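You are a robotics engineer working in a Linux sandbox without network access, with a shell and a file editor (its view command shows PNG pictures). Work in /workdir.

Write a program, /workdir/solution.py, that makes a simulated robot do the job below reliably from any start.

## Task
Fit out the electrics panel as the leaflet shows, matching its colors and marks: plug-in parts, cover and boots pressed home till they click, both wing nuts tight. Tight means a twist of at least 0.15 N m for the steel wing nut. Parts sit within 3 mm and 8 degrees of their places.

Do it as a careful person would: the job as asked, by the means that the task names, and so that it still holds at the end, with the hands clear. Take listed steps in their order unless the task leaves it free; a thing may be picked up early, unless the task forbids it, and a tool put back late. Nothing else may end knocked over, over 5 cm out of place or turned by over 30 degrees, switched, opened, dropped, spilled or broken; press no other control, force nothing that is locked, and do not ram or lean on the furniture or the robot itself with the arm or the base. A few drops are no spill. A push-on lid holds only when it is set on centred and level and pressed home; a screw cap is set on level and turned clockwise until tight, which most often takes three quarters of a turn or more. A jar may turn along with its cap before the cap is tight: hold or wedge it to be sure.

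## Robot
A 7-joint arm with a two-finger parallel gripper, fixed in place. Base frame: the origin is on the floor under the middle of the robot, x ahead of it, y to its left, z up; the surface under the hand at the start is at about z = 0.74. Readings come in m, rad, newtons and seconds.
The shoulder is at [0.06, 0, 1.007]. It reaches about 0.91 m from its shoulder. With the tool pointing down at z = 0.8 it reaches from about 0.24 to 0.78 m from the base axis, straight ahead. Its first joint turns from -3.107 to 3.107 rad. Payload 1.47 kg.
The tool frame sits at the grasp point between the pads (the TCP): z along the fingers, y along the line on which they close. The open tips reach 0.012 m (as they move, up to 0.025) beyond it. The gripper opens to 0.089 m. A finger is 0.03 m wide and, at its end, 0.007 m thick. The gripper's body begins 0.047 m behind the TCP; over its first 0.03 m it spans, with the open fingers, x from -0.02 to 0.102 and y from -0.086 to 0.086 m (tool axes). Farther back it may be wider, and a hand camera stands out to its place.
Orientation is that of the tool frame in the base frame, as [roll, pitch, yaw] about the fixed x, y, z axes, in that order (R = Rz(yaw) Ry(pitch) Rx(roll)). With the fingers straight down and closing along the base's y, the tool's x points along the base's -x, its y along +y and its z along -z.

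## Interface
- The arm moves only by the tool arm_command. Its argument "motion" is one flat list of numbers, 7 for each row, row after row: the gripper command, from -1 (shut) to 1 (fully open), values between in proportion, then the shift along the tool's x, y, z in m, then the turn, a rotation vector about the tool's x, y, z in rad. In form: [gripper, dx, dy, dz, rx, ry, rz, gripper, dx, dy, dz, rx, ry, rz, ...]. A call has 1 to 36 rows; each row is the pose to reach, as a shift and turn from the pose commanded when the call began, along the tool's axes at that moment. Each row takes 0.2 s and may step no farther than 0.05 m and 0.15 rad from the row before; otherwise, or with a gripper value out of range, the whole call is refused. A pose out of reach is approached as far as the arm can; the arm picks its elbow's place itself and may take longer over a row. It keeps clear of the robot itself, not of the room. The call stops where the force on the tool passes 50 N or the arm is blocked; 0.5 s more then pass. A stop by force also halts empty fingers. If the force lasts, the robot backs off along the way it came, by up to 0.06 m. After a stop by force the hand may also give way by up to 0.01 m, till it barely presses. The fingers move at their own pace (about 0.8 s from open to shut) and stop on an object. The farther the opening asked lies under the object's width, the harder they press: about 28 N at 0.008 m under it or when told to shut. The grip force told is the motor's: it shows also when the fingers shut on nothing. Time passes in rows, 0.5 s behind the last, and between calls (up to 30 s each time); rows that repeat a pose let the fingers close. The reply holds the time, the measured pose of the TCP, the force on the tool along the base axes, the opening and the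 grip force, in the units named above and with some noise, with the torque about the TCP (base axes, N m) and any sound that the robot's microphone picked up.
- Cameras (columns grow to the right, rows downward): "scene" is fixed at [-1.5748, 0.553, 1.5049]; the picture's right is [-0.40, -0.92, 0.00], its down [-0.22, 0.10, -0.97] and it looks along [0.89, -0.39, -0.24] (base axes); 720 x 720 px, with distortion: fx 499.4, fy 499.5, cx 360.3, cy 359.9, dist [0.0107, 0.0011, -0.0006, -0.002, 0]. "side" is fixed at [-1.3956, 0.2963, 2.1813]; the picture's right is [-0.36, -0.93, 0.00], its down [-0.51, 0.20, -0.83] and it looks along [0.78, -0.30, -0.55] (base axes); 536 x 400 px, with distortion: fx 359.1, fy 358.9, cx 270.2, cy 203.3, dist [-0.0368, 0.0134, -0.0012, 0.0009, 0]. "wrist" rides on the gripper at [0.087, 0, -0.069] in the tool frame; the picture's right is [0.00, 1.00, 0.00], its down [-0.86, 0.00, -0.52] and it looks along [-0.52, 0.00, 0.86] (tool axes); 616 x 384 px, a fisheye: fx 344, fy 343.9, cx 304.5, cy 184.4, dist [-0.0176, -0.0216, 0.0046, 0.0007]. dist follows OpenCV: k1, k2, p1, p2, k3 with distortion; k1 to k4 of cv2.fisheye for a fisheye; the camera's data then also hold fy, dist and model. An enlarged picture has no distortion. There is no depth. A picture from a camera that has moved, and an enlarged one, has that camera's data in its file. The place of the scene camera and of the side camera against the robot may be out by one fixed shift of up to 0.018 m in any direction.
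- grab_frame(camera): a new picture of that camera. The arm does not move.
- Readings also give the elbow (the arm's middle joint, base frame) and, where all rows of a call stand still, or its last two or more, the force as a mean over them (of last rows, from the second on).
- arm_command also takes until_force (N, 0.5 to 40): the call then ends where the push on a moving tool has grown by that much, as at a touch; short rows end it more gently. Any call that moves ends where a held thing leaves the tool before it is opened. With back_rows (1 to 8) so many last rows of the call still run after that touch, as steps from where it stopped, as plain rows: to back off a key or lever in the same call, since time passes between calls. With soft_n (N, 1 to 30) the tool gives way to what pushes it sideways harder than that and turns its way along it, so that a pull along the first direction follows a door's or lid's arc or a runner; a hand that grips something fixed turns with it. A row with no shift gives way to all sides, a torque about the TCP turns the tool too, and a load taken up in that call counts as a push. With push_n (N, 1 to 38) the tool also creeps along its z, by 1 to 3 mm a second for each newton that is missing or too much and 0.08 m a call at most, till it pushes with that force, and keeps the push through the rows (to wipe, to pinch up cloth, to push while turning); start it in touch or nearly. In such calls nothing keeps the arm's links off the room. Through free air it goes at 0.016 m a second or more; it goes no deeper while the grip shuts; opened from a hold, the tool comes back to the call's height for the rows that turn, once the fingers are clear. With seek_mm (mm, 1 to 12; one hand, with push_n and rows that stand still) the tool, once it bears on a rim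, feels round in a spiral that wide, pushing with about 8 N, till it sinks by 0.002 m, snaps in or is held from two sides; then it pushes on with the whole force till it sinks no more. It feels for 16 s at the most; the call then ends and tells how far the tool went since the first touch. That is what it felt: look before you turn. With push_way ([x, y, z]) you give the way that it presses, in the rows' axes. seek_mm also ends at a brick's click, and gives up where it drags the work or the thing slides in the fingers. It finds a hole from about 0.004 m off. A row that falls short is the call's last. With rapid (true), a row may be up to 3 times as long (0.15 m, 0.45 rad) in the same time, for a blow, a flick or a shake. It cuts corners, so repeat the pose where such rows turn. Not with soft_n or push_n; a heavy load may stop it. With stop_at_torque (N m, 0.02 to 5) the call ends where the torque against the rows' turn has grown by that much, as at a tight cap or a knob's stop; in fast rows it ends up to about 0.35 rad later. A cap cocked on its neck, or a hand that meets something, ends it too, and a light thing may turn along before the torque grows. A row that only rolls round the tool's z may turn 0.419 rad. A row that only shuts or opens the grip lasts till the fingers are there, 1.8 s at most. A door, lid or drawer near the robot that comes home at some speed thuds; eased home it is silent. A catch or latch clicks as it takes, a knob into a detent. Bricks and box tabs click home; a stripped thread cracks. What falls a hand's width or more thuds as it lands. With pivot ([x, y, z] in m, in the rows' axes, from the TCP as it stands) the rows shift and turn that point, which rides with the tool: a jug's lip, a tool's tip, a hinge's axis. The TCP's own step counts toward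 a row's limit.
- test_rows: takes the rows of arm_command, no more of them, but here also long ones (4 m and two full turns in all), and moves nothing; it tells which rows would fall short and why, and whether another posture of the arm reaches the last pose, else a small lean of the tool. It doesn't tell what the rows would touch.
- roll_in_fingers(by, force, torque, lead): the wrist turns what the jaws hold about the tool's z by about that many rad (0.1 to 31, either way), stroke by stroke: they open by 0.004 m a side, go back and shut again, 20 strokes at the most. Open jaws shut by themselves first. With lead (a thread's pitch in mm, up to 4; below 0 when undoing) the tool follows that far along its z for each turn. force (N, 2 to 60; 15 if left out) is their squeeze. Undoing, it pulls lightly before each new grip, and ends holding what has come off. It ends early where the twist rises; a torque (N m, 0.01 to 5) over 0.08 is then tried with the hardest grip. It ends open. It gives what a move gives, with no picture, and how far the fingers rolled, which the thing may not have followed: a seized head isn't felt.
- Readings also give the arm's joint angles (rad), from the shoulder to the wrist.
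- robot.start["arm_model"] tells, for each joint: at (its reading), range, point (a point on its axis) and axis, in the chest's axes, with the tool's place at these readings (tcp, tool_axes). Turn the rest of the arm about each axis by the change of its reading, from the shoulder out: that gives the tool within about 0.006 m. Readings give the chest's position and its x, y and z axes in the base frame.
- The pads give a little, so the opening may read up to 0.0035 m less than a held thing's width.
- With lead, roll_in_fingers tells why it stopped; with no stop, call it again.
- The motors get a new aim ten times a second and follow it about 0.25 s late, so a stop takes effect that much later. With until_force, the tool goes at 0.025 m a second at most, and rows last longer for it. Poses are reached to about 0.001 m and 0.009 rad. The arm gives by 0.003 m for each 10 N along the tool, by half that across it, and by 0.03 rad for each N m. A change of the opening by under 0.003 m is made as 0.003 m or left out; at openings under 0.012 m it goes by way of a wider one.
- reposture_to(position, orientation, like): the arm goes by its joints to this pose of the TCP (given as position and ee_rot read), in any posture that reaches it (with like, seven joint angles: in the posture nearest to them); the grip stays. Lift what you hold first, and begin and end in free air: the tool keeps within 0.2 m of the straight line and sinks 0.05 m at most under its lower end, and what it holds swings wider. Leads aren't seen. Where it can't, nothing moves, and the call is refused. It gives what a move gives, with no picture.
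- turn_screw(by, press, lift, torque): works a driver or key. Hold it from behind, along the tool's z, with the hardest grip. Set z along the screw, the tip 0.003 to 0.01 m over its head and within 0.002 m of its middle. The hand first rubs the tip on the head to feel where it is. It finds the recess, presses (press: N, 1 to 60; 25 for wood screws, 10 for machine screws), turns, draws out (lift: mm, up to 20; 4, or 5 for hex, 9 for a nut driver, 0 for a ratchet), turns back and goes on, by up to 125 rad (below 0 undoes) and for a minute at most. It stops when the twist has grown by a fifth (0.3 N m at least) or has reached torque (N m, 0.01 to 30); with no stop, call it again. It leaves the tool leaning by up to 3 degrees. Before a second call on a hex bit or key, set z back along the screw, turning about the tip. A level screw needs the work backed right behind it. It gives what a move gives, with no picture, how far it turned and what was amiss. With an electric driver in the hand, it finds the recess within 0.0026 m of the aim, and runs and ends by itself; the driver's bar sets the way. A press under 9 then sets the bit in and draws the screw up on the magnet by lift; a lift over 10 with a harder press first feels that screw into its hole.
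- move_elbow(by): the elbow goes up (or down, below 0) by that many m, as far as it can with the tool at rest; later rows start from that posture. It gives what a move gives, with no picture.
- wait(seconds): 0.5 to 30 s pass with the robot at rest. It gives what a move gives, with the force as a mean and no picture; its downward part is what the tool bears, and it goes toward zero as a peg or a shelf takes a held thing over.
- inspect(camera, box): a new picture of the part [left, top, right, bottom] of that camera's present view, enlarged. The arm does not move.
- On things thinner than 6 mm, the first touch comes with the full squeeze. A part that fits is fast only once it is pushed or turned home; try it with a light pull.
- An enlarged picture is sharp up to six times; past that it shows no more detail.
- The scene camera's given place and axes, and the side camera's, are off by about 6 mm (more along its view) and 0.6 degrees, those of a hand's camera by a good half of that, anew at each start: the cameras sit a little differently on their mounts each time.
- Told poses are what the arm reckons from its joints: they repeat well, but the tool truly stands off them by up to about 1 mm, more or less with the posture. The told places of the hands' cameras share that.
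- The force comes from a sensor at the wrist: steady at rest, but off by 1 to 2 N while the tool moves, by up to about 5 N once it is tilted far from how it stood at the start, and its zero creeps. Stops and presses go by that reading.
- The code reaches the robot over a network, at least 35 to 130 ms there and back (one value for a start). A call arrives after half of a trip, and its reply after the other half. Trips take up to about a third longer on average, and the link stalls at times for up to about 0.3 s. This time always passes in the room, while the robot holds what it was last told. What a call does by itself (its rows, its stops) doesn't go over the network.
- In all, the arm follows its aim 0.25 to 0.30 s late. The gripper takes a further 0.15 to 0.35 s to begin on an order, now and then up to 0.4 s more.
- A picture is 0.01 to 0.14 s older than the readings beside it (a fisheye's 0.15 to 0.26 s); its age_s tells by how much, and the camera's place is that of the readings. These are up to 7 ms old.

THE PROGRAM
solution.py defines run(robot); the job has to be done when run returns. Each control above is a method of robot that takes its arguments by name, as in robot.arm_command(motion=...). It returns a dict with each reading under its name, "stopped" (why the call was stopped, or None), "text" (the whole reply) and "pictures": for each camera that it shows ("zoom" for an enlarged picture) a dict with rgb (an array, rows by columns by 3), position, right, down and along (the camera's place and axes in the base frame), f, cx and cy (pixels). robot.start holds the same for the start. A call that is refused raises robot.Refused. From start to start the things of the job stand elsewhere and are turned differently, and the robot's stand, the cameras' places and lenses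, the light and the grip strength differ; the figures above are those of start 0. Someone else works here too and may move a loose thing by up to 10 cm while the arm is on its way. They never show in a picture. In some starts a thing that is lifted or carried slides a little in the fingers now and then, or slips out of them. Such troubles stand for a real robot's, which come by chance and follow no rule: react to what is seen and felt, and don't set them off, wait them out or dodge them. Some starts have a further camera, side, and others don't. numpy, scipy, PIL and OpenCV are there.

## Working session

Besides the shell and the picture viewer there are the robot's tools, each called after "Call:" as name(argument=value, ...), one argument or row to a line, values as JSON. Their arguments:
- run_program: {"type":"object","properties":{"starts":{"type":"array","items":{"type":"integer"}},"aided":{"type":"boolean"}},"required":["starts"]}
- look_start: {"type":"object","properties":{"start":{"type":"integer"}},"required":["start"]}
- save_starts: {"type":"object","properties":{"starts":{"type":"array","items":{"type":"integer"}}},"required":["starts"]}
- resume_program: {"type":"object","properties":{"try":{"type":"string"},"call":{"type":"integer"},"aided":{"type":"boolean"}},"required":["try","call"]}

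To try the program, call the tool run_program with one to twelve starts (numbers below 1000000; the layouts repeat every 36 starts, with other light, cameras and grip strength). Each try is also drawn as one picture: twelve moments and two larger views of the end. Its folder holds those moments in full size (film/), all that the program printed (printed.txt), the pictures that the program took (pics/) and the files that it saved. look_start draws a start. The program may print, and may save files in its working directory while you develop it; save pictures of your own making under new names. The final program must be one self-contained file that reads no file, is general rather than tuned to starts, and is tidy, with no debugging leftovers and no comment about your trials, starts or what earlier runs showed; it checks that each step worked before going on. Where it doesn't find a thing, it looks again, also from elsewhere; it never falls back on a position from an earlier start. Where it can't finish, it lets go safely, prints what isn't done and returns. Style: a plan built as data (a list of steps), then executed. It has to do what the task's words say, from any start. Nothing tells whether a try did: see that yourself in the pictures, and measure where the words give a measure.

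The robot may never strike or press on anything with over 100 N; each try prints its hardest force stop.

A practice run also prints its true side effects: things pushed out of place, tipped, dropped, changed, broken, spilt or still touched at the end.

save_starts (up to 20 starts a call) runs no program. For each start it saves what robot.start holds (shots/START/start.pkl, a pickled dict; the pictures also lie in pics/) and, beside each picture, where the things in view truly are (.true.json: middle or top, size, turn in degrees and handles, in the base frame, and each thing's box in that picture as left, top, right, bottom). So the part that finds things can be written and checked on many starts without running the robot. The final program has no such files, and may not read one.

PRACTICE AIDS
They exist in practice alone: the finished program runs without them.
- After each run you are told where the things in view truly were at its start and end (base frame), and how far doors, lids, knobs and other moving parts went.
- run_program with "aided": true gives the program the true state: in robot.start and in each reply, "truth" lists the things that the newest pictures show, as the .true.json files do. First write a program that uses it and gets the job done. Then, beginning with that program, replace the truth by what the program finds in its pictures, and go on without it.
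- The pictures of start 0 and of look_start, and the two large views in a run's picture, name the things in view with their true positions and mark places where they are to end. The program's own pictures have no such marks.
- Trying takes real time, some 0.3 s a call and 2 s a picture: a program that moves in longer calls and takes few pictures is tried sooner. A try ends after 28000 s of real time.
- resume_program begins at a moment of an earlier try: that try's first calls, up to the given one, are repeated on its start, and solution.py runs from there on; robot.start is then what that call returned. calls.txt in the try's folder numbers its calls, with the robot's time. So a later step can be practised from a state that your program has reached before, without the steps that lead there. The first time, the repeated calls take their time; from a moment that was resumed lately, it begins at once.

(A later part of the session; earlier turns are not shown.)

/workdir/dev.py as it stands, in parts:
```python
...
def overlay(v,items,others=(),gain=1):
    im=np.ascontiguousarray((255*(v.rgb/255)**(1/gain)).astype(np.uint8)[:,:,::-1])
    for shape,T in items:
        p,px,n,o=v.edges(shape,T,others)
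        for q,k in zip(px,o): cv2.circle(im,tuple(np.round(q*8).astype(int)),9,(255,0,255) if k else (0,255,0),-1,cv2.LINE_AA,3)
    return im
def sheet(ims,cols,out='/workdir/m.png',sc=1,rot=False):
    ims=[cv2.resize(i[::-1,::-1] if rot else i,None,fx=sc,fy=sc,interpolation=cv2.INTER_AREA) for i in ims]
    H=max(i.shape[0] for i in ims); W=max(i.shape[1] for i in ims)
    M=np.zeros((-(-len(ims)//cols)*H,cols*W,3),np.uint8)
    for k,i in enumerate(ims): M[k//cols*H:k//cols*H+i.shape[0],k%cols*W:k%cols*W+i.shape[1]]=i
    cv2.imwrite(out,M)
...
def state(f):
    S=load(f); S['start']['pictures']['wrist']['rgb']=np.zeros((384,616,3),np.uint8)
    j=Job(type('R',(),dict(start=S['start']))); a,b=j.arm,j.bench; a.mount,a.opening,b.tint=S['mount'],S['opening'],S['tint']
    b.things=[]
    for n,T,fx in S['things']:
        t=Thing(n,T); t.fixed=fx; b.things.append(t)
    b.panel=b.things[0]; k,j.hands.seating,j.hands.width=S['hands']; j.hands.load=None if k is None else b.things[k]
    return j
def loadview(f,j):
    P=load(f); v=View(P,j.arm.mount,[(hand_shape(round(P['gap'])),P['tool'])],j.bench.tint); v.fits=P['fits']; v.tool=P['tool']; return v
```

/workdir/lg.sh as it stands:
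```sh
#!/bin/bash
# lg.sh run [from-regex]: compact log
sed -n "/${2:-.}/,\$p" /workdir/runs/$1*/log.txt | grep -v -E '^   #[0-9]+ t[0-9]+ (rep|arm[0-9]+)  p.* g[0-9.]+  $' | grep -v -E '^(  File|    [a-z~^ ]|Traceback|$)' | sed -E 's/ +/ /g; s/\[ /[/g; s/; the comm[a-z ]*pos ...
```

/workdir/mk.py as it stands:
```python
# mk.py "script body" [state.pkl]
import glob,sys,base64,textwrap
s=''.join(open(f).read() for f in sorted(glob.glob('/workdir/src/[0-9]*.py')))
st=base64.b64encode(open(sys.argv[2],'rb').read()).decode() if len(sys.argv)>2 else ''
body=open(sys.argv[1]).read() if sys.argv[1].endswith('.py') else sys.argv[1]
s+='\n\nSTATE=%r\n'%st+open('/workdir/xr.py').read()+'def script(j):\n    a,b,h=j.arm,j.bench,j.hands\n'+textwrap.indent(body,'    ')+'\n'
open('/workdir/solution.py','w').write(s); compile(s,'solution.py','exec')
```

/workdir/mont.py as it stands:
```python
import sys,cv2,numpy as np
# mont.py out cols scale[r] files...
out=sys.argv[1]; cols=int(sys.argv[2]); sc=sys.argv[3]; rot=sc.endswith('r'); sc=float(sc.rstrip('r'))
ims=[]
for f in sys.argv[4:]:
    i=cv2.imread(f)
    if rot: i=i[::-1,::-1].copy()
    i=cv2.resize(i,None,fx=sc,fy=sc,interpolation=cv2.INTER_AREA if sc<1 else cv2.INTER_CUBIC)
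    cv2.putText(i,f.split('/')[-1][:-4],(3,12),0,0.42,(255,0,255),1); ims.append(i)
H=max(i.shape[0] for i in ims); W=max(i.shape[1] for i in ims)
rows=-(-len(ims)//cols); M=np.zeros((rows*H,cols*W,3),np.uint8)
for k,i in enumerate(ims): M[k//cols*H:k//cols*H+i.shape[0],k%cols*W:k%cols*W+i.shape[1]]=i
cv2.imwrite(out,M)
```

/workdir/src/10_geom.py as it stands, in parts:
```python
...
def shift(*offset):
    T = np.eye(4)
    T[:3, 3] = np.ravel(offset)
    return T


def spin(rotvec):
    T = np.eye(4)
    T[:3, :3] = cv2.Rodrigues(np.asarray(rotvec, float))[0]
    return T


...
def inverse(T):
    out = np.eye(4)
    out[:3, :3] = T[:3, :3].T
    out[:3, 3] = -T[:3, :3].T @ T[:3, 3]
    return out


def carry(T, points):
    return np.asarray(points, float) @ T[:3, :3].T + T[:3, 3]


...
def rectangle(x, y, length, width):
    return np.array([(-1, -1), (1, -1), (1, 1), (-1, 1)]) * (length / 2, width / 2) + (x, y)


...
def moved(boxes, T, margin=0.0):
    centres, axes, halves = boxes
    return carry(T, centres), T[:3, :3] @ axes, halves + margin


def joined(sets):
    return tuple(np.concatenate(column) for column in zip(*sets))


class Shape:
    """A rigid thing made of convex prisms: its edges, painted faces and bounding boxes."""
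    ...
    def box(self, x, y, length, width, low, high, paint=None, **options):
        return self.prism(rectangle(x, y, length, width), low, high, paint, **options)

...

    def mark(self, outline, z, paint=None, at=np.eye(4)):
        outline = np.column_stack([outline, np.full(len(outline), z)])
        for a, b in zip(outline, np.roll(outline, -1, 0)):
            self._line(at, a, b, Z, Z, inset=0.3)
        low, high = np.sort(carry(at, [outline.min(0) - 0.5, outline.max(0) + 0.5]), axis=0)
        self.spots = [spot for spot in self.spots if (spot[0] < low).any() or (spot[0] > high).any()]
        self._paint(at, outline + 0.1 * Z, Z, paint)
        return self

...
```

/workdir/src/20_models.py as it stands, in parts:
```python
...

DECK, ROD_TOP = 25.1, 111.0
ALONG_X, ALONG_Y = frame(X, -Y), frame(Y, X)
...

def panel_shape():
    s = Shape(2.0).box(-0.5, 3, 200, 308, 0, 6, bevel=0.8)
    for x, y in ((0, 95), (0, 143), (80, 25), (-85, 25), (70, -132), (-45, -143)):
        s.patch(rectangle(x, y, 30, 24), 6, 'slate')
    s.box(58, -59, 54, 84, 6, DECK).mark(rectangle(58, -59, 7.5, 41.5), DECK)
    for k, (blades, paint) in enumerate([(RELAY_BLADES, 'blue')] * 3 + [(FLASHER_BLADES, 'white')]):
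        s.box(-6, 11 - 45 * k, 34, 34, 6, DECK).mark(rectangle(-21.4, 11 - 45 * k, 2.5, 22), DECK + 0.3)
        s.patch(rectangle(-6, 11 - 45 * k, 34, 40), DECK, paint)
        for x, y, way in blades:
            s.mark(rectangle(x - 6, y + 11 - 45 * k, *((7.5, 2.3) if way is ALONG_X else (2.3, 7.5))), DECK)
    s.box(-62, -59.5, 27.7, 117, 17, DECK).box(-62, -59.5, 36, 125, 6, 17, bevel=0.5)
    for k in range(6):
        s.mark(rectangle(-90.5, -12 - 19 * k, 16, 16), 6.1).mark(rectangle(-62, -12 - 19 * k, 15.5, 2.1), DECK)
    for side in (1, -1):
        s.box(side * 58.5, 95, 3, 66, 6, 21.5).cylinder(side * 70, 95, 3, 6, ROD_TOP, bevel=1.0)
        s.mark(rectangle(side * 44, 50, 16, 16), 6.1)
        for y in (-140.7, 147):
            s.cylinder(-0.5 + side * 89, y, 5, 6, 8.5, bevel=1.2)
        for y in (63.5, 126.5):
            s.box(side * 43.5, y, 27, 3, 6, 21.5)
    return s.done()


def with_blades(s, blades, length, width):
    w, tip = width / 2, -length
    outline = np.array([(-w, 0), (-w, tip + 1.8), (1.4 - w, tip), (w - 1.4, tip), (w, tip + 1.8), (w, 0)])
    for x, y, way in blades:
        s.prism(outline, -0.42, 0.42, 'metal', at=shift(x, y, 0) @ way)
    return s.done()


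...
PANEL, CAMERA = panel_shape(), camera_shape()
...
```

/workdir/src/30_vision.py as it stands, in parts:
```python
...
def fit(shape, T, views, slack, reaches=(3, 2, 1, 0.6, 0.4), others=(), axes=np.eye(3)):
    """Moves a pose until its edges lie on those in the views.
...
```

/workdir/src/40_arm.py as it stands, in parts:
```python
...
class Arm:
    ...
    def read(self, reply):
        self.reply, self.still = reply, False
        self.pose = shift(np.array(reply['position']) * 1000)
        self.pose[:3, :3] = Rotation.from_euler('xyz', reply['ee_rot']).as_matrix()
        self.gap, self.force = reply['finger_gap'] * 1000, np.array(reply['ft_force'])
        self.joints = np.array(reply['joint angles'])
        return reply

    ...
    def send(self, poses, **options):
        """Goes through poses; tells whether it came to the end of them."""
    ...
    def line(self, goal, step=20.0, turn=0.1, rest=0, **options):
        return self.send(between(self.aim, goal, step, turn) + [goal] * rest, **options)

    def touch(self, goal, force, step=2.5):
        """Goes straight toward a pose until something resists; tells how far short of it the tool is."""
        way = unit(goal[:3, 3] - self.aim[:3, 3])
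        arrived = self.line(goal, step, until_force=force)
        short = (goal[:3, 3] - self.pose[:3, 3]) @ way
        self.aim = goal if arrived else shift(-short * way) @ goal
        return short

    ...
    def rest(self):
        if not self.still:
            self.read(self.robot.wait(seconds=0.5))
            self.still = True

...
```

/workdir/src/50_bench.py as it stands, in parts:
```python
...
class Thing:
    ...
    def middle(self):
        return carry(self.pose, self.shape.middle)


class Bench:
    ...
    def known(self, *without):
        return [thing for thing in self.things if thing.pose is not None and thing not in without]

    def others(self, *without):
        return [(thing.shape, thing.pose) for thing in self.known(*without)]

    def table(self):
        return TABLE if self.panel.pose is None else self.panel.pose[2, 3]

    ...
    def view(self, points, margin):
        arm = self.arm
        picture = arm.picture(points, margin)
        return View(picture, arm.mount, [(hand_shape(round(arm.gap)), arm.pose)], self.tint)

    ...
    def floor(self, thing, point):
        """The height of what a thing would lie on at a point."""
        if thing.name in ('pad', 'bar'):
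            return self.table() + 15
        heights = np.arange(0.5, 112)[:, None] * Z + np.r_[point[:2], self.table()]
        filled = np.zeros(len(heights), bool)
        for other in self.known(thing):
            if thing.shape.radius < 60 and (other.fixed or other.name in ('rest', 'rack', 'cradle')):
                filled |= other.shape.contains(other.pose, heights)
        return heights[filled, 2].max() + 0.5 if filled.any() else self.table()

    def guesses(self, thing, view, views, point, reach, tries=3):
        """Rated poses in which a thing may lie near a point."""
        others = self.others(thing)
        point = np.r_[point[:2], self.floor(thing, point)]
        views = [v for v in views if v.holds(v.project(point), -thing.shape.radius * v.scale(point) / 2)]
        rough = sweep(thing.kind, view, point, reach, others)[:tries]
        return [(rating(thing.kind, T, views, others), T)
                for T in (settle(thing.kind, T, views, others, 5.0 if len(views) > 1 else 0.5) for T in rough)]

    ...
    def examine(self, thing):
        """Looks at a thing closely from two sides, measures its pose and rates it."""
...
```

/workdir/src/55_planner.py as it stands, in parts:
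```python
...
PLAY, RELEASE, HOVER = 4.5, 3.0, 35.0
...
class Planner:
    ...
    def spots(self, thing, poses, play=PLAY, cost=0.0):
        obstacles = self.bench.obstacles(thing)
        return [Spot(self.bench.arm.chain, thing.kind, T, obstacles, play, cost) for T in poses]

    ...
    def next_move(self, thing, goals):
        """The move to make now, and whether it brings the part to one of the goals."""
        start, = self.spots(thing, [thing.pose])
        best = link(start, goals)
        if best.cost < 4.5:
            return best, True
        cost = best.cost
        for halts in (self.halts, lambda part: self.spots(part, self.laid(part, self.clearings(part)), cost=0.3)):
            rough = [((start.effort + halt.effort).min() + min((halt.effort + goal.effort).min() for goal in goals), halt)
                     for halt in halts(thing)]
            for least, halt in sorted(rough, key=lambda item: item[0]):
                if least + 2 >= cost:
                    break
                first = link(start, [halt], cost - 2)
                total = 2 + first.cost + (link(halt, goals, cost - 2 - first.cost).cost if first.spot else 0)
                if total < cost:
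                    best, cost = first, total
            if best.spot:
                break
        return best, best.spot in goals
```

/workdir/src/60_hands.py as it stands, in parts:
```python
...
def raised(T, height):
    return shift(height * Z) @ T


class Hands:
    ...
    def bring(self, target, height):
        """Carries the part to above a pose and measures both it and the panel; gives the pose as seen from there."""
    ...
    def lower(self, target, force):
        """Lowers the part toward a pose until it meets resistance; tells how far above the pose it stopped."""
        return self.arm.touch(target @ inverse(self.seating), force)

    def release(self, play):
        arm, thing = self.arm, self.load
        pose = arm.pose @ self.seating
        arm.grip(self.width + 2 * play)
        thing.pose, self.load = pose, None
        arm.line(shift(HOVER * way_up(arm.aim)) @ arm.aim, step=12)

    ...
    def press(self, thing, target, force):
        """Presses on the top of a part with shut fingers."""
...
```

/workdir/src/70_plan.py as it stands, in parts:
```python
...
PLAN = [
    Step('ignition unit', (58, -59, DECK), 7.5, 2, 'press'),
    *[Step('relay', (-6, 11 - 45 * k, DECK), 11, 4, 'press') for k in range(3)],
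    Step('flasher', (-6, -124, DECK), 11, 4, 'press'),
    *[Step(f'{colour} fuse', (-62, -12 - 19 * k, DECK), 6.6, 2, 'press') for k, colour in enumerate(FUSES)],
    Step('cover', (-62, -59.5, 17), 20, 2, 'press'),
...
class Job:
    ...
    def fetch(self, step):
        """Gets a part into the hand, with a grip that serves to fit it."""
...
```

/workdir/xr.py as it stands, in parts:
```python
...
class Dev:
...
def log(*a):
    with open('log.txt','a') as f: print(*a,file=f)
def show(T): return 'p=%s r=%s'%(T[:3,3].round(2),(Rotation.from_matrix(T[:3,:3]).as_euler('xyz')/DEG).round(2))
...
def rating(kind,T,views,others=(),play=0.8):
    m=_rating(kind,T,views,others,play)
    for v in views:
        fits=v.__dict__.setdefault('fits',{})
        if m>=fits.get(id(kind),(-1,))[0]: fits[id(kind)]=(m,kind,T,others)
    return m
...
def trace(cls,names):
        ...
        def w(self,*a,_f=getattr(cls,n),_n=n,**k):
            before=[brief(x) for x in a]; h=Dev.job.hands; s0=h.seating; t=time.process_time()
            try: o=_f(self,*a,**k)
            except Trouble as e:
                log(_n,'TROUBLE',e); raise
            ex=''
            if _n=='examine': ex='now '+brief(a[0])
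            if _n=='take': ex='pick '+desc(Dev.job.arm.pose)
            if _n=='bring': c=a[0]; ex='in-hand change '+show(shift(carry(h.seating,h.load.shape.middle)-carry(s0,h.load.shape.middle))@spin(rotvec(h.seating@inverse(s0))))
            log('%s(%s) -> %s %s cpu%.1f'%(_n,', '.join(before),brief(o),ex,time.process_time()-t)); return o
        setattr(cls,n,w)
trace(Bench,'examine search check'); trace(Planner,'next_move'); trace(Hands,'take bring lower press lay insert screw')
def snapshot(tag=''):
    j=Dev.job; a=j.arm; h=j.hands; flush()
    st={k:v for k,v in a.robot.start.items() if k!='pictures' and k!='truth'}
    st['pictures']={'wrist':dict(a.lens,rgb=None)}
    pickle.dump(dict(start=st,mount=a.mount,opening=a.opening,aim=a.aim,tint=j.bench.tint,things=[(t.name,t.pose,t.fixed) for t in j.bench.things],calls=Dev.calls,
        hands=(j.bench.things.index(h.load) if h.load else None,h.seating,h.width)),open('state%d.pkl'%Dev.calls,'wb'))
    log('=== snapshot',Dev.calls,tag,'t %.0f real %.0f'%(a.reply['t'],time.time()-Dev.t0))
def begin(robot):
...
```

View /workdir/m.png

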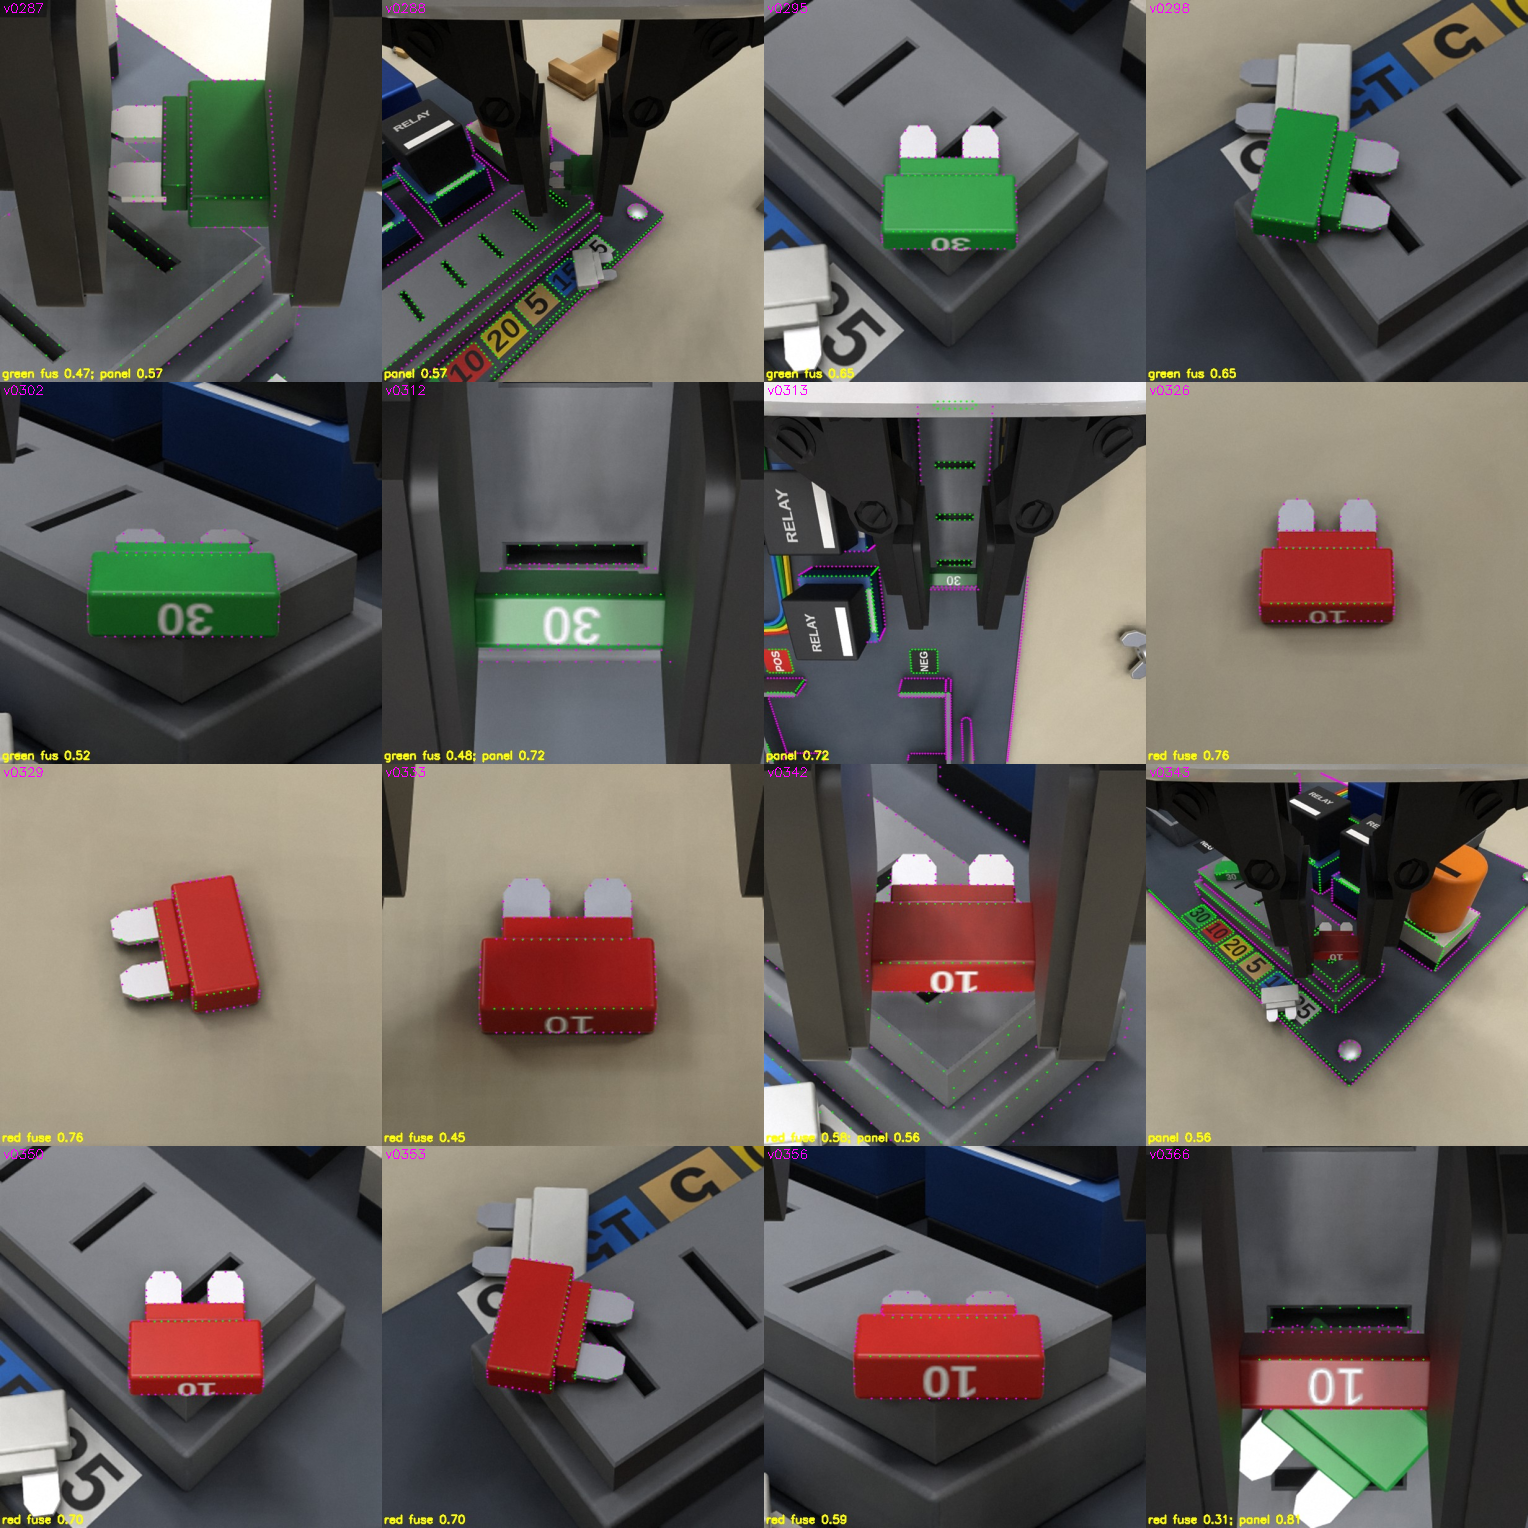

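```bash
cd /workdir
python3 - <<'E'
s=open('xr.py').read()
s=s.replace("time.process_time()-t)); return o","time.process_time()-t))\n            if _n in('take','bring'): snapshot(_n)\n            return o")
s=s.replace("    log('=== snapshot',Dev.calls,tag,","    if tag not in('take','bring'): log('=== snapshot',Dev.calls,tag,")
open('xr.py','w').write(s)
s=open('src/55_planner.py').read()
s=s.replace("start, = self.spots(thing, [thing.pose])","start, = self.spots(thing, [self.bench.grounded(thing)])")
open('src/55_planner.py','w').write(s)
s=open('src/50_bench.py').read()
s=s.replace('''    def guesses(self''','''    def grounded(self, thing):
        """A thing's pose, raised where its measured one has it sunk a little into what it lies on."""
        sunk = self.floor(thing, thing.middle()) - carry(thing.pose, thing.shape.hull)[:, 2].min()
        return shift(sunk * Z) @ thing.pose if 0 < sunk < 2.5 else thing.pose

    def guesses(self''')
open('src/50_bench.py','w').write(s)
E
cat > e1.py <<'E'
for k in (5,6,7):
    st=PLAN[k]; th,seat=j.fetch(st); seen=h.bring(seat,st.depth+8)
    a.line(raised(seen,st.depth+2.5)@inverse(h.seating))
    def ht(): log('   height',show(inverse(seen)@a.pose@h.seating))
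    h.lower(raised(seen,0),4); ht()
    if k==5:
        a.send([a.aim]*2,push_n=30,seek_mm=2,push_way=(-a.aim[2,:3]).tolist()); ht(); log(a.reply['text'][-400:]); a.aim=a.pose
    elif k==6:
        for f in (8,14,20,28,36):
            s=h.lower(raised(seen,-9),f); ht()
            if s<9+2.5: break
    else:
        a.send([a.aim]*6,push_n=30,soft_n=3,push_way=(-a.aim[2,:3]).tolist()); ht(); log(a.reply['text'][-400:]); a.aim=a.pose; a.line(raised(a.aim,0.01)); ht()
    h.release(RELEASE); b.examine(th); h.press(th,seat,38); b.examine(th); th.pose=seat; snapshot('fuse')
E
python3 mk.py e1.py runs/018_start1/state255.pkl
```

```text
(no output)
```

Call:
resume_program(
  try="018_start1",
  call=255,
)

```text
start 1: the program ran to its end; ended at 571 s after 114 calls; force stops 0; side effects: panel fuse10 is still touched; picture: runs/019_start1/film.png
truly, at the start (base frame, m): battery pad middle [0.507, 0.358, 0.758], turned -92.0 degrees; small battery middle [0.563, 0.208, 0.786], turned -113.0 degrees; hold-down bar middle [0.504, 0.292, 0.758], turned -92.0 degrees; steel wing nut middle [0.309, 0.287, 0.746], turned 128.0 degrees; red terminal boot middle [0.396, 0.163, 0.747], turned 134.0 degrees; steel wing nut middle [0.299, 0.011, 0.746], turned 117.0 degrees; black terminal boot middle [0.33, 0.398, 0.747], turned -21.0 degrees; beige fuse middle [0.634, -0.175, 0.743], turned 16.0 degrees; red fuse middle [0.481, -0.365, 0.743], turned 152.0 degrees; blue fuse middle [0.423, -0.449, 0.743], turned -61.0 degrees; yellow fuse middle [0.29, -0.052, 0.743], turned 4.0 degrees; white fuse middle [0.374, -0.133, 0.749], turned -142.0 degrees; green fuse middle [0.504, -0.165, 0.749], turned -115.0 degrees; relay middle [0.398, -0.276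, 0.754], turned 54.0 degrees; relay middle [0.573, -0.24, 0.754], turned -140.0 degrees; relay middle [0.371, -0.514, 0.754], turned 125.0 degrees
truly, at the end (base frame, m): battery pad middle [0.507, 0.358, 0.758], turned -92.0 degrees; small battery middle [0.563, 0.208, 0.786], turned -113.0 degrees; hold-down bar middle [0.504, 0.292, 0.758], turned -92.0 degrees; steel wing nut middle [0.309, 0.287, 0.746], turned 128.0 degrees; red terminal boot middle [0.396, 0.163, 0.747], turned 134.0 degrees; steel wing nut middle [0.299, 0.011, 0.746], turned 117.0 degrees; black terminal boot middle [0.33, 0.398, 0.747], turned -21.0 degrees; beige fuse middle [0.634, -0.175, 0.743], turned 16.0 degrees; red fuse middle [0.409, -0.064, 0.784], turned -91.0 degrees; yellow fuse middle [0.29, -0.052, 0.743], turned 4.0 degrees; green fuse middle [0.407, -0.061, 0.769], turned -82.0 degrees; relay middle [0.464, -0.022, 0.773], turned -90.0 degrees; relay middle [0.464, -0.067, 0.773], turned -90.0 degrees; relay middle [0.464, -0.112, 0.773], turned -90.0 degrees; flasher middle [0.464, -0.157, 0.776], turned -88.0 degrees; ignition unit middle [0.528, -0.092, 0.772], turned -90.0 degrees
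lf,*a,**k)
           ~~^^^^^^^^^^^^^
  File "solution.py", line 1402, in bring
    raise Trouble(f'the {thing.name} has slid in the fingers')
<run_path>.Trouble: the red fuse has slid in the fingers
```

```bash
cd /workdir && ./lg.sh 019 | grep -v -E "^(take|lay|next|joint|chest|elbow)|REFUSED|until_force': (6|3)\}"
```

```text
examine(green fuse p=[32.75 -134.28 8.04] r=[90.98 0.38 154.07]) -> 0.73 now green fuse p=[32.18 -134.41 7.94] r=[89.86 -0.37 154.42] cpu0.5
bring(p=[-67.19 -109.34 27.63] r=[90. 0. -45.], 14) -> p=[-67.27 -109.66 27.59] r=[89.99 -0.03 -45. ] in-hand change p=[-0.54 0.48 -0.54] r=[0.14 0.89 -0. ] cpu0.5
lower(p=[-67.27 -109.65 25.59] r=[89.99 -0.03 -45. ], 3) -> 2.99 cpu0.0
examine(green fuse p=[-67.19 -109.34 27.63] r=[90. 0. -45.]) -> 0.69 now green fuse p=[-66.45 -109.89 28.56] r=[90.46 -0.8 -45.06] cpu0.3
bring(p=[-62. -12. 25.1] r=[0. 0. 180.], 14.60) -> p=[-62.35 -11.88 25.29] r=[0. 0. -179.95] in-hand change p=[0.01 -0. -0.1 ] r=[-0.04 -2.02 0.04] cpu0.5
 #303 t465 arm4 {'until_force': 4} p[-62.2 -26.9 59. ] F[0. 0.2 0.5] M[-0.04 -0.03 -0.04] g18.8 row 2: FORCE 
lower(p=[-62.35 -11.88 25.29] r=[0. 0. -179.95], 4) -> 7.98 cpu0.0
 height p=[-0.34 0.78 7.93] r=[0.19 0.23 -0.24]
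 #304 t482 arm2 {'push_n': 30, 'seek_mm': 2, 'push_way': [-0.8811716603000304, -0.0009807929459158845, 0.472795455910147]} p[-62.3 -27.1 56.5] F[1.9 -0.4 8.5] M[0.06 -0.11 -0.09] g18.8 
 height p=[-0.32 0.85 5.5 ] r=[-0.1 0.31 -0.4 ]
]
torque: [0.06, -0.11, -0.09]
finger_gap: 0.0188
finger_force: 23.7
the tool went since the first touch: [-0.0002, -0.0001, -0.0008]
examine(green fuse p=[-62.03 -12.74 30.79] r=[-0.1 0.31 179.66]) -> 0.20 now green fuse p=[-59.83 -10.49 29.91] r=[-6.84 -3.15 178.22] cpu0.4
 #316 t504 arm16 {'until_force': 38} p[-61.6 -12.3 50.1] F[-5.7 0.8 13.4] M[0.02 0.12 0.02] g0.0 
press(green fuse p=[-59.83 -10.49 29.91] r=[-6.84 -3.15 178.22], p=[-62. -12. 25.1] r=[0. 0. 180.], 38) -> None cpu0.0
examine(green fuse p=[-62. -12. 25.1] r=[0. 0. 180.]) -> 0.13 now green fuse p=[-58.1 -11.71 25.17] r=[-0.4 2.79 -179.2 ] cpu0.3
=== snapshot 323 fuse t 511 real 129
examine(red fuse p=[9.1 -330.55 1.66] r=[94.66 -0.19 62. ]) -> 0.78 now red fuse p=[8.4 -330.8 2.01] r=[89.73 -0.43 61.73] cpu0.3
bring(p=[-67.19 -109.34 27.63] r=[90. 0. -45.], 14) -> p=[-67.44 -109.88 27.73] r=[89.94 0.11 -45.08] in-hand change p=[-0.52 0.2 -0.44] r=[-0.04 0.29 -0.05] cpu0.6
lower(p=[-67.44 -109.88 25.73] r=[89.94 0.11 -45.08], 3) -> 3.11 cpu0.0
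examine(red fuse p=[-67.19 -109.34 27.63] r=[90. 0. -45.]) -> 0.73 now red fuse p=[-66.4 -109.3 28.07] r=[89.94 -0.46 -45.43] cpu0.3
bring TROUBLE the red fuse has slid in the fingers
<run_path>.Trouble: the red fuse has slid in the fingers
=== snapshot 367 end t 570 real 195
```

```bash
cd /workdir && cat > t22.py <<'E'
exec(open('/workdir/dev.py').read())
j=state('runs/018_start1/state377.pkl'); b=j.bench; P=b.panel.pose
ims=[]
for f in ('018_start1/v0295','018_start1/v0298','018_start1/v0302','018_start1/v0258','018_start1/v0261','018_start1/v0278'):
    v=loadview('runs/%s.pkl'%f,j); T=fit(PANEL,P,[v],(1,1,1,.05,.05,.05),(2,1.4,1,.6,.4)); print(show(inverse(P)@T))
    ims.append(overlay(v,[(PANEL,T)],gain=1.5))
sheet(ims,3,sc=0.85,rot=True)
E
python3 t22.py
```

```text
p=[-0.07 -0.19  0.17] r=[-0. -0.  0.]
p=[-0.24 -0.23  0.15] r=[-0.  0.  0.]
p=[-0.01 -0.32  0.53] r=[ 0.  0. -0.]
p=[ 0.43 -0.21 -0.02] r=[-0. -0.  0.]
p=[-0.22 -0.07 -0.08] r=[ 0. -0.  0.]
p=[ 0.02 -0.94 -0.16] r=[-0.  0. -0.]
```

View /workdir/m.png

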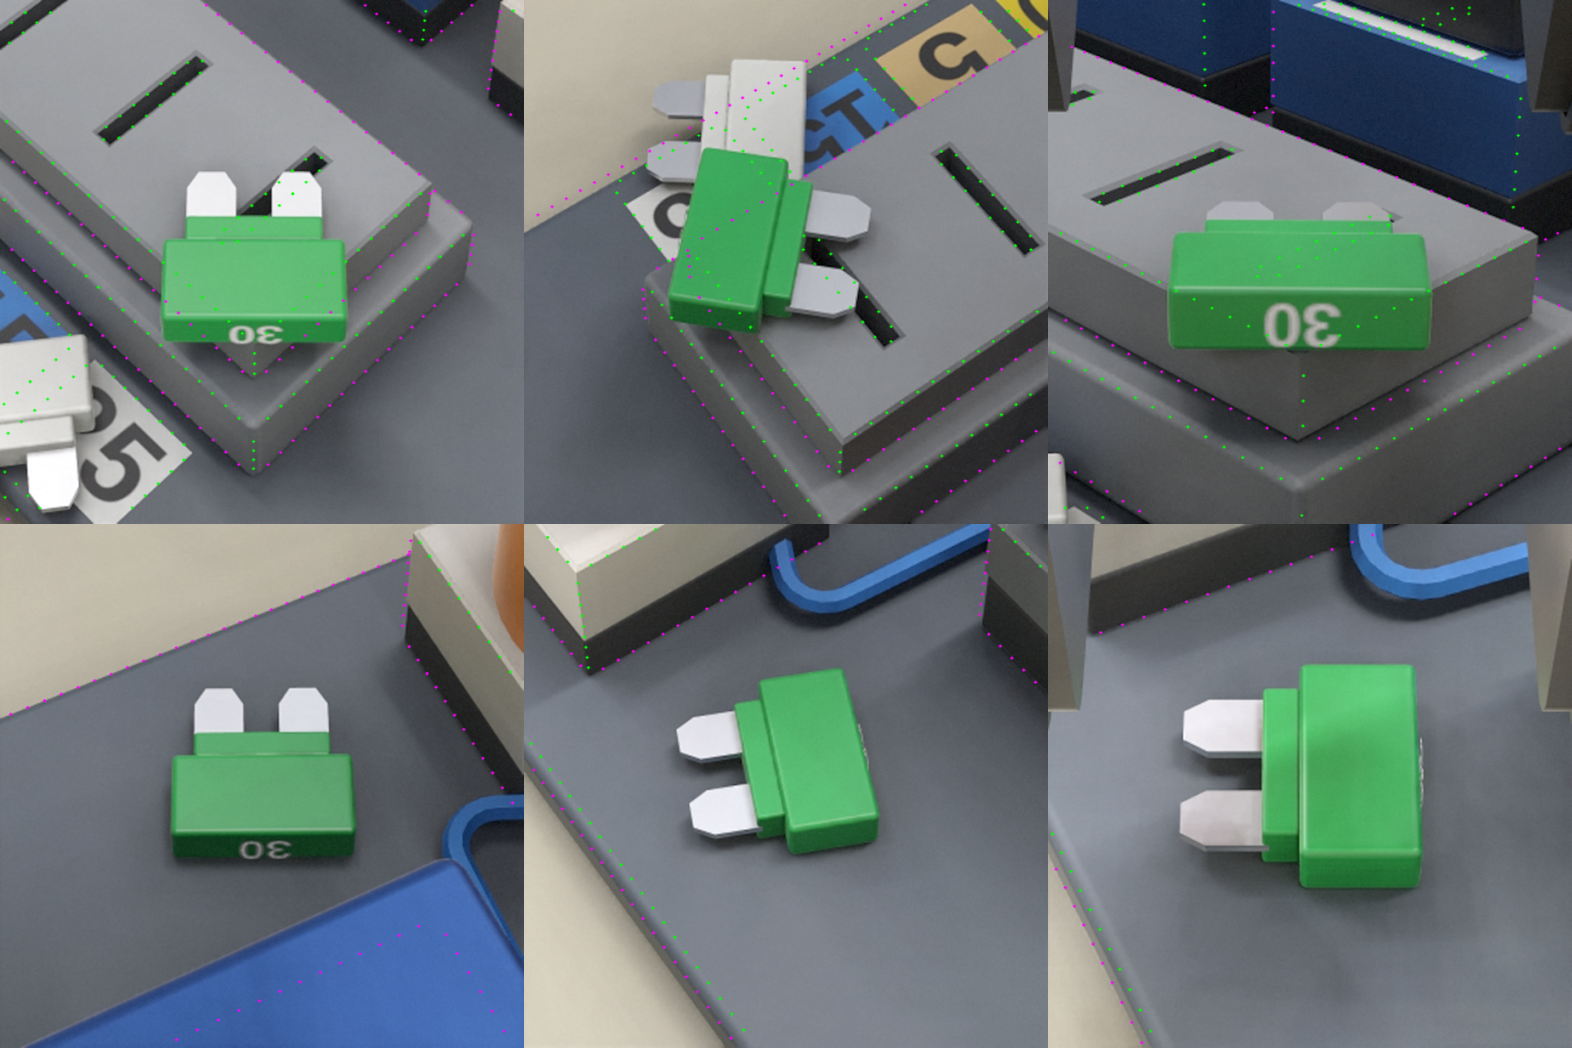

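```bash
cd /workdir && ls runs/019_start1/state* | tr '\n' ' '
python3 - <<'E'
s=open('src/20_models.py').read()
s=s.replace("DECK, ROD_TOP = 25.1, 111.0","DECK, CHAMFER, ROD_TOP = 26.0, 0.9, 111.0")
old=s[s.index("def panel_shape"):s.index("def with_blades")]
new=old.replace("DECK","rim").replace("    s = Shape(2.0).box(-0.5, 3, 200, 308, 0, 6, bevel=0.8)\n","    s, rim = Shape(2.0).box(-0.5, 3, 200, 308, 0, 6, bevel=0.8), DECK - CHAMFER\n")
new=new.replace("6, rim).mark(rectangle(58","6, rim).cap(CHAMFER).mark(rectangle(58").replace("34, 34, 6, rim).mark(rectangle(-21.4, 11 - 45 * k, 2.5, 22), rim + 0.3)","34, 34, 6, rim).cap(CHAMFER).mark(rectangle(-21.4, 11 - 45 * k, 2.5, 22), rim + 0.3)").replace("27.7, 117, 17, rim).box","27.7, 117, 17, rim).cap(CHAMFER).box")
open('src/20_models.py','w').write(s.replace(old,new))
s=open('src/10_geom.py').read()
s=s.replace('''    def mark(self''','''    def cap(self, height):
        """Gives the last prism a chamfered top, which takes room but shows no edges of its own."""
        centre, axes, halves = self.cases.pop()
        self.cases.append((centre + height / 2 * Z, axes, halves + height / 2 * Z))
        return self

    def mark(self''')
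open('src/10_geom.py','w').write(s)
s=open('src/50_bench.py').read()
old=s[s.index("        heights = np.arange(0.5, 112)"):s.index("    def grounded")]
s=s.replace(old,'''        bearers = [other for other in self.known(thing) if other.fixed or other.name in ('rest', 'rack', 'cradle')]
        centres, axes, halves = joined([moved(other.shape.cases, other.pose) for other in bearers])
        local = np.einsum('kij,ki->kj', axes, np.c_[point[:2] - centres[:, :2], np.zeros(len(centres))])
        under = (np.abs(local) < halves).all(1) & (thing.shape.radius < 60)
        tops = centres[:, 2] + (np.abs(axes[:, 2]) * halves).sum(1)
        return tops[under].max(initial=self.table())

''')
open('src/50_bench.py','w').write(s)
E
cat > e1.py <<'E'
th=h.load; seat=b.panel.pose@shift(PLAN[5].seat)@spin(np.pi*Z); seen=h.bring(seat,14)
def ht(pic=True):
    a.rest(); s=inverse(seen)@a.pose@h.seating; out='   height '+show(s)
    if pic:
        pose=a.pose@h.seating; v=b.view(carry(pose,th.shape.middle),16)
        T=fit(th.shape,pose,[v],(3,.3,3,.7,10,.7),(2,1.4,1,.6,.4,.3),b.others(),a.pose[:3,:3]); rating(th.kind,T,[v],b.others())
        out+=' SEEN '+show(inverse(seen)@T)
    log(out)
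a.line(raised(seen,10)@inverse(h.seating)); ht(False); a.line(raised(seen,8)@inverse(h.seating)); ht()
for f in (3,6,10,15,22,30):
    s=a.touch(raised(seen,-8)@inverse(h.seating),f,step=1.0); ht()
    if s<8+1.5: break
h.release(RELEASE); b.examine(th)
E
python3 mk.py e1.py runs/019_start1/state292.pkl
```

```text
runs/019_start1/state270.pkl runs/019_start1/state276.pkl runs/019_start1/state294.pkl runs/019_start1/state301.pkl runs/019_start1/state323.pkl runs/019_start1/state337.pkl runs/019_start1/state343.pkl runs/019_start1/state360.pkl runs/019_start1/state367.pkl Traceback (most recent call last):
  File "/workdir/mk.py", line 4, in <module>
    st=base64.b64encode(open(sys.argv[2],'rb').read()).decode() if len(sys.argv)>2 else ''
                        ~~~~^^^^^^^^^^^^^^^^^^
FileNotFoundError: [Errno 2] No such file or directory: 'runs/019_start1/state292.pkl'
```

```bash
cd /workdir && python3 mk.py e1.py runs/019_start1/state294.pkl
```

```text
(no output)
```

Call:
resume_program(
  try="019_start1",
  call=294,
)

```text
start 1: the program ran to its end; ended at 501 s after 39 calls; force stops 0; side effects: none; picture: runs/020_start1/film.png
truly, at the start (base frame, m): battery pad middle [0.507, 0.358, 0.758], turned -92.0 degrees; small battery middle [0.563, 0.208, 0.786], turned -113.0 degrees; hold-down bar middle [0.504, 0.292, 0.758], turned -92.0 degrees; steel wing nut middle [0.309, 0.287, 0.746], turned 128.0 degrees; red terminal boot middle [0.396, 0.163, 0.747], turned 134.0 degrees; steel wing nut middle [0.299, 0.011, 0.746], turned 117.0 degrees; black terminal boot middle [0.33, 0.398, 0.747], turned -21.0 degrees; beige fuse middle [0.634, -0.175, 0.743], turned 16.0 degrees; red fuse middle [0.481, -0.365, 0.743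], turned 152.0 degrees; blue fuse middle [0.423, -0.449, 0.743], turned -61.0 degrees; yellow fuse middle [0.29, -0.052, 0.743], turned 4.0 degrees; white fuse middle [0.374, -0.133, 0.749], turned -142.0 degrees; green fuse middle [0.504, -0.165, 0.749], turned -115.0 degrees; relay middle [0.398, -0.276, 0.754], turned 54.0 degrees; relay middle [0.573, -0.24, 0.754], turned -140.0 degrees; relay middle [0.371, -0.514, 0.754], turned 125.0 degrees
truly, at the end (base frame, m): battery pad middle [0.507, 0.358, 0.758], turned -92.0 degrees; small battery middle [0.563, 0.208, 0.786], turned -113.0 degrees; hold-down bar middle [0.504, 0.292, 0.758], turned -92.0 degrees; steel wing nut middle [0.309, 0.287, 0.746], turned 128.0 degrees; red terminal boot middle [0.396, 0.163, 0.747], turned 134.0 degrees; steel wing nut middle [0.299, 0.011, 0.746], turned 117.0 degrees; black terminal boot middle [0.33, 0.398, 0.747], turned -21.0 degrees; beige fuse middle [0.634, -0.175, 0.743], turned 16.0 degrees; blue fuse middle [0.423, -0.449, 0.743], turned -61.0 degrees; yellow fuse middle [0.29, -0.052, 0.743], turned 4.0 degrees; white fuse middle [0.374, -0.133, 0.749], turned -142.0 degrees; green fuse middle [0.409, -0.045, 0.772], turned -85.0 degrees; relay middle [0.464, -0.022, 0.773], turned -90.0 degrees; relay middle [0.464, -0.067, 0.773], turned -90.0 degrees; relay middle [0.464, -0.112, 0.773], turned -90.0 degrees; flasher middle [0.464, -0.157, 0.776], turned -88.0 degrees
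```

```bash
cd /workdir && ./lg.sh 020 | grep -v -E "^(take|lay|next|joint|chest|elbow)|REFUSED"; python3 mont.py m.png 5 0.5 runs/020_start1/v*.jpg runs/019_start1/v0366.jpg
```

```text
bring(p=[-62. -12. 26.] r=[0. 0. 180.], 14) -> p=[-62.05 -11.91 25.67] r=[0.01 0. -179.96] in-hand change p=[-0.09 -0. -0.18] r=[-0.09 -2.14 0.09] cpu0.7
 height p=[-0.2 -0. 10.41] r=[-0.1 0.16 -0.2 ]
 height p=[-0.29 -0.2 8.11] r=[-0.1 0.16 -0.2 ] SEEN p=[-0.29 -0.79 7.88] r=[-0.77 0.14 -0.25]
 #307 t469 arm16 {'until_force': 3} p[-61.9 -26.2 57.9] F[-0.5 0. 0.8] M[-0.03 -0.03 -0.06] g18.8 row 4: FORCE 
 height p=[-0.29 -0. 6.51] r=[-0.1 0.16 -0.2 ] SEEN p=[-0.29 -0.97 6.38] r=[-4. 0.1 -0.37]
 #310 t471 arm15 {'until_force': 6} p[-61.8 -26.4 58.3] F[-0.5 -0.2 2.3] M[-0.02 -0.01 -0.02] g18.8 row 4: FORCE 
 height p=[-0.39 0.3 6.91] r=[-0.1 0.16 -0.2 ] SEEN p=[-0.39 -0.07 6.52] r=[0.79 0.13 -0.29]
 #313 t475 arm15 {'until_force': 10} p[-61.7 -26.6 56.9] F[0. 0.3 1.6] M[-0.02 -0.03 -0.03] g18.8 row 6: FORCE 
 height p=[-0.49 0.5 5.61] r=[-0.1 0.16 -0.2 ] SEEN p=[-0.5 0.96 5.87] r=[5.7 0.13 -0.31]
 #316 t478 arm14 {'until_force': 15} p[-61.7 -26.7 57. ] F[-0.6 0.6 2.1] M[0.01 -0.01 -0.04] g18.8 row 8: FORCE 
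 height p=[-0.4 0.44 5.63] r=[-0.21 0.1 0.07] SEEN p=[-0.42 1.17 6.09] r=[7.11 0.11 0.05]
 #319 t483 arm14 {'until_force': 22} p[-62.2 -26.7 56.2] F[-0.5 -1. 2.6] M[-0.07 0. -0.01] g18.8 row 11: FORCE 
 height p=[0.01 0.39 4.86] r=[-0.32 -0.03 -0.13] SEEN p=[0.02 0.95 5.49] r=[5.34 -0.05 -0.22]
 #322 t487 arm13 {'until_force': 30} p[-62.3 -25.2 50.7] F[-4.8 0.3 24.5] M[0.26 0.11 0.07] g19.3 
 height p=[0.14 -1.24 -0.56] r=[-0.61 0.1 0.19] SEEN p=[0.15 -1.13 -1.39] r=[-9.42 0.07 0.15]
examine(green fuse p=[-62.19 -10.67 25.11] r=[-0.6 0.1 -179.77]) -> 0.44 now green fuse p=[-60.82 -11.96 24.15] r=[0.47 4.36 -176.07] cpu0.5
=== snapshot 332 end t 501 real 69
```

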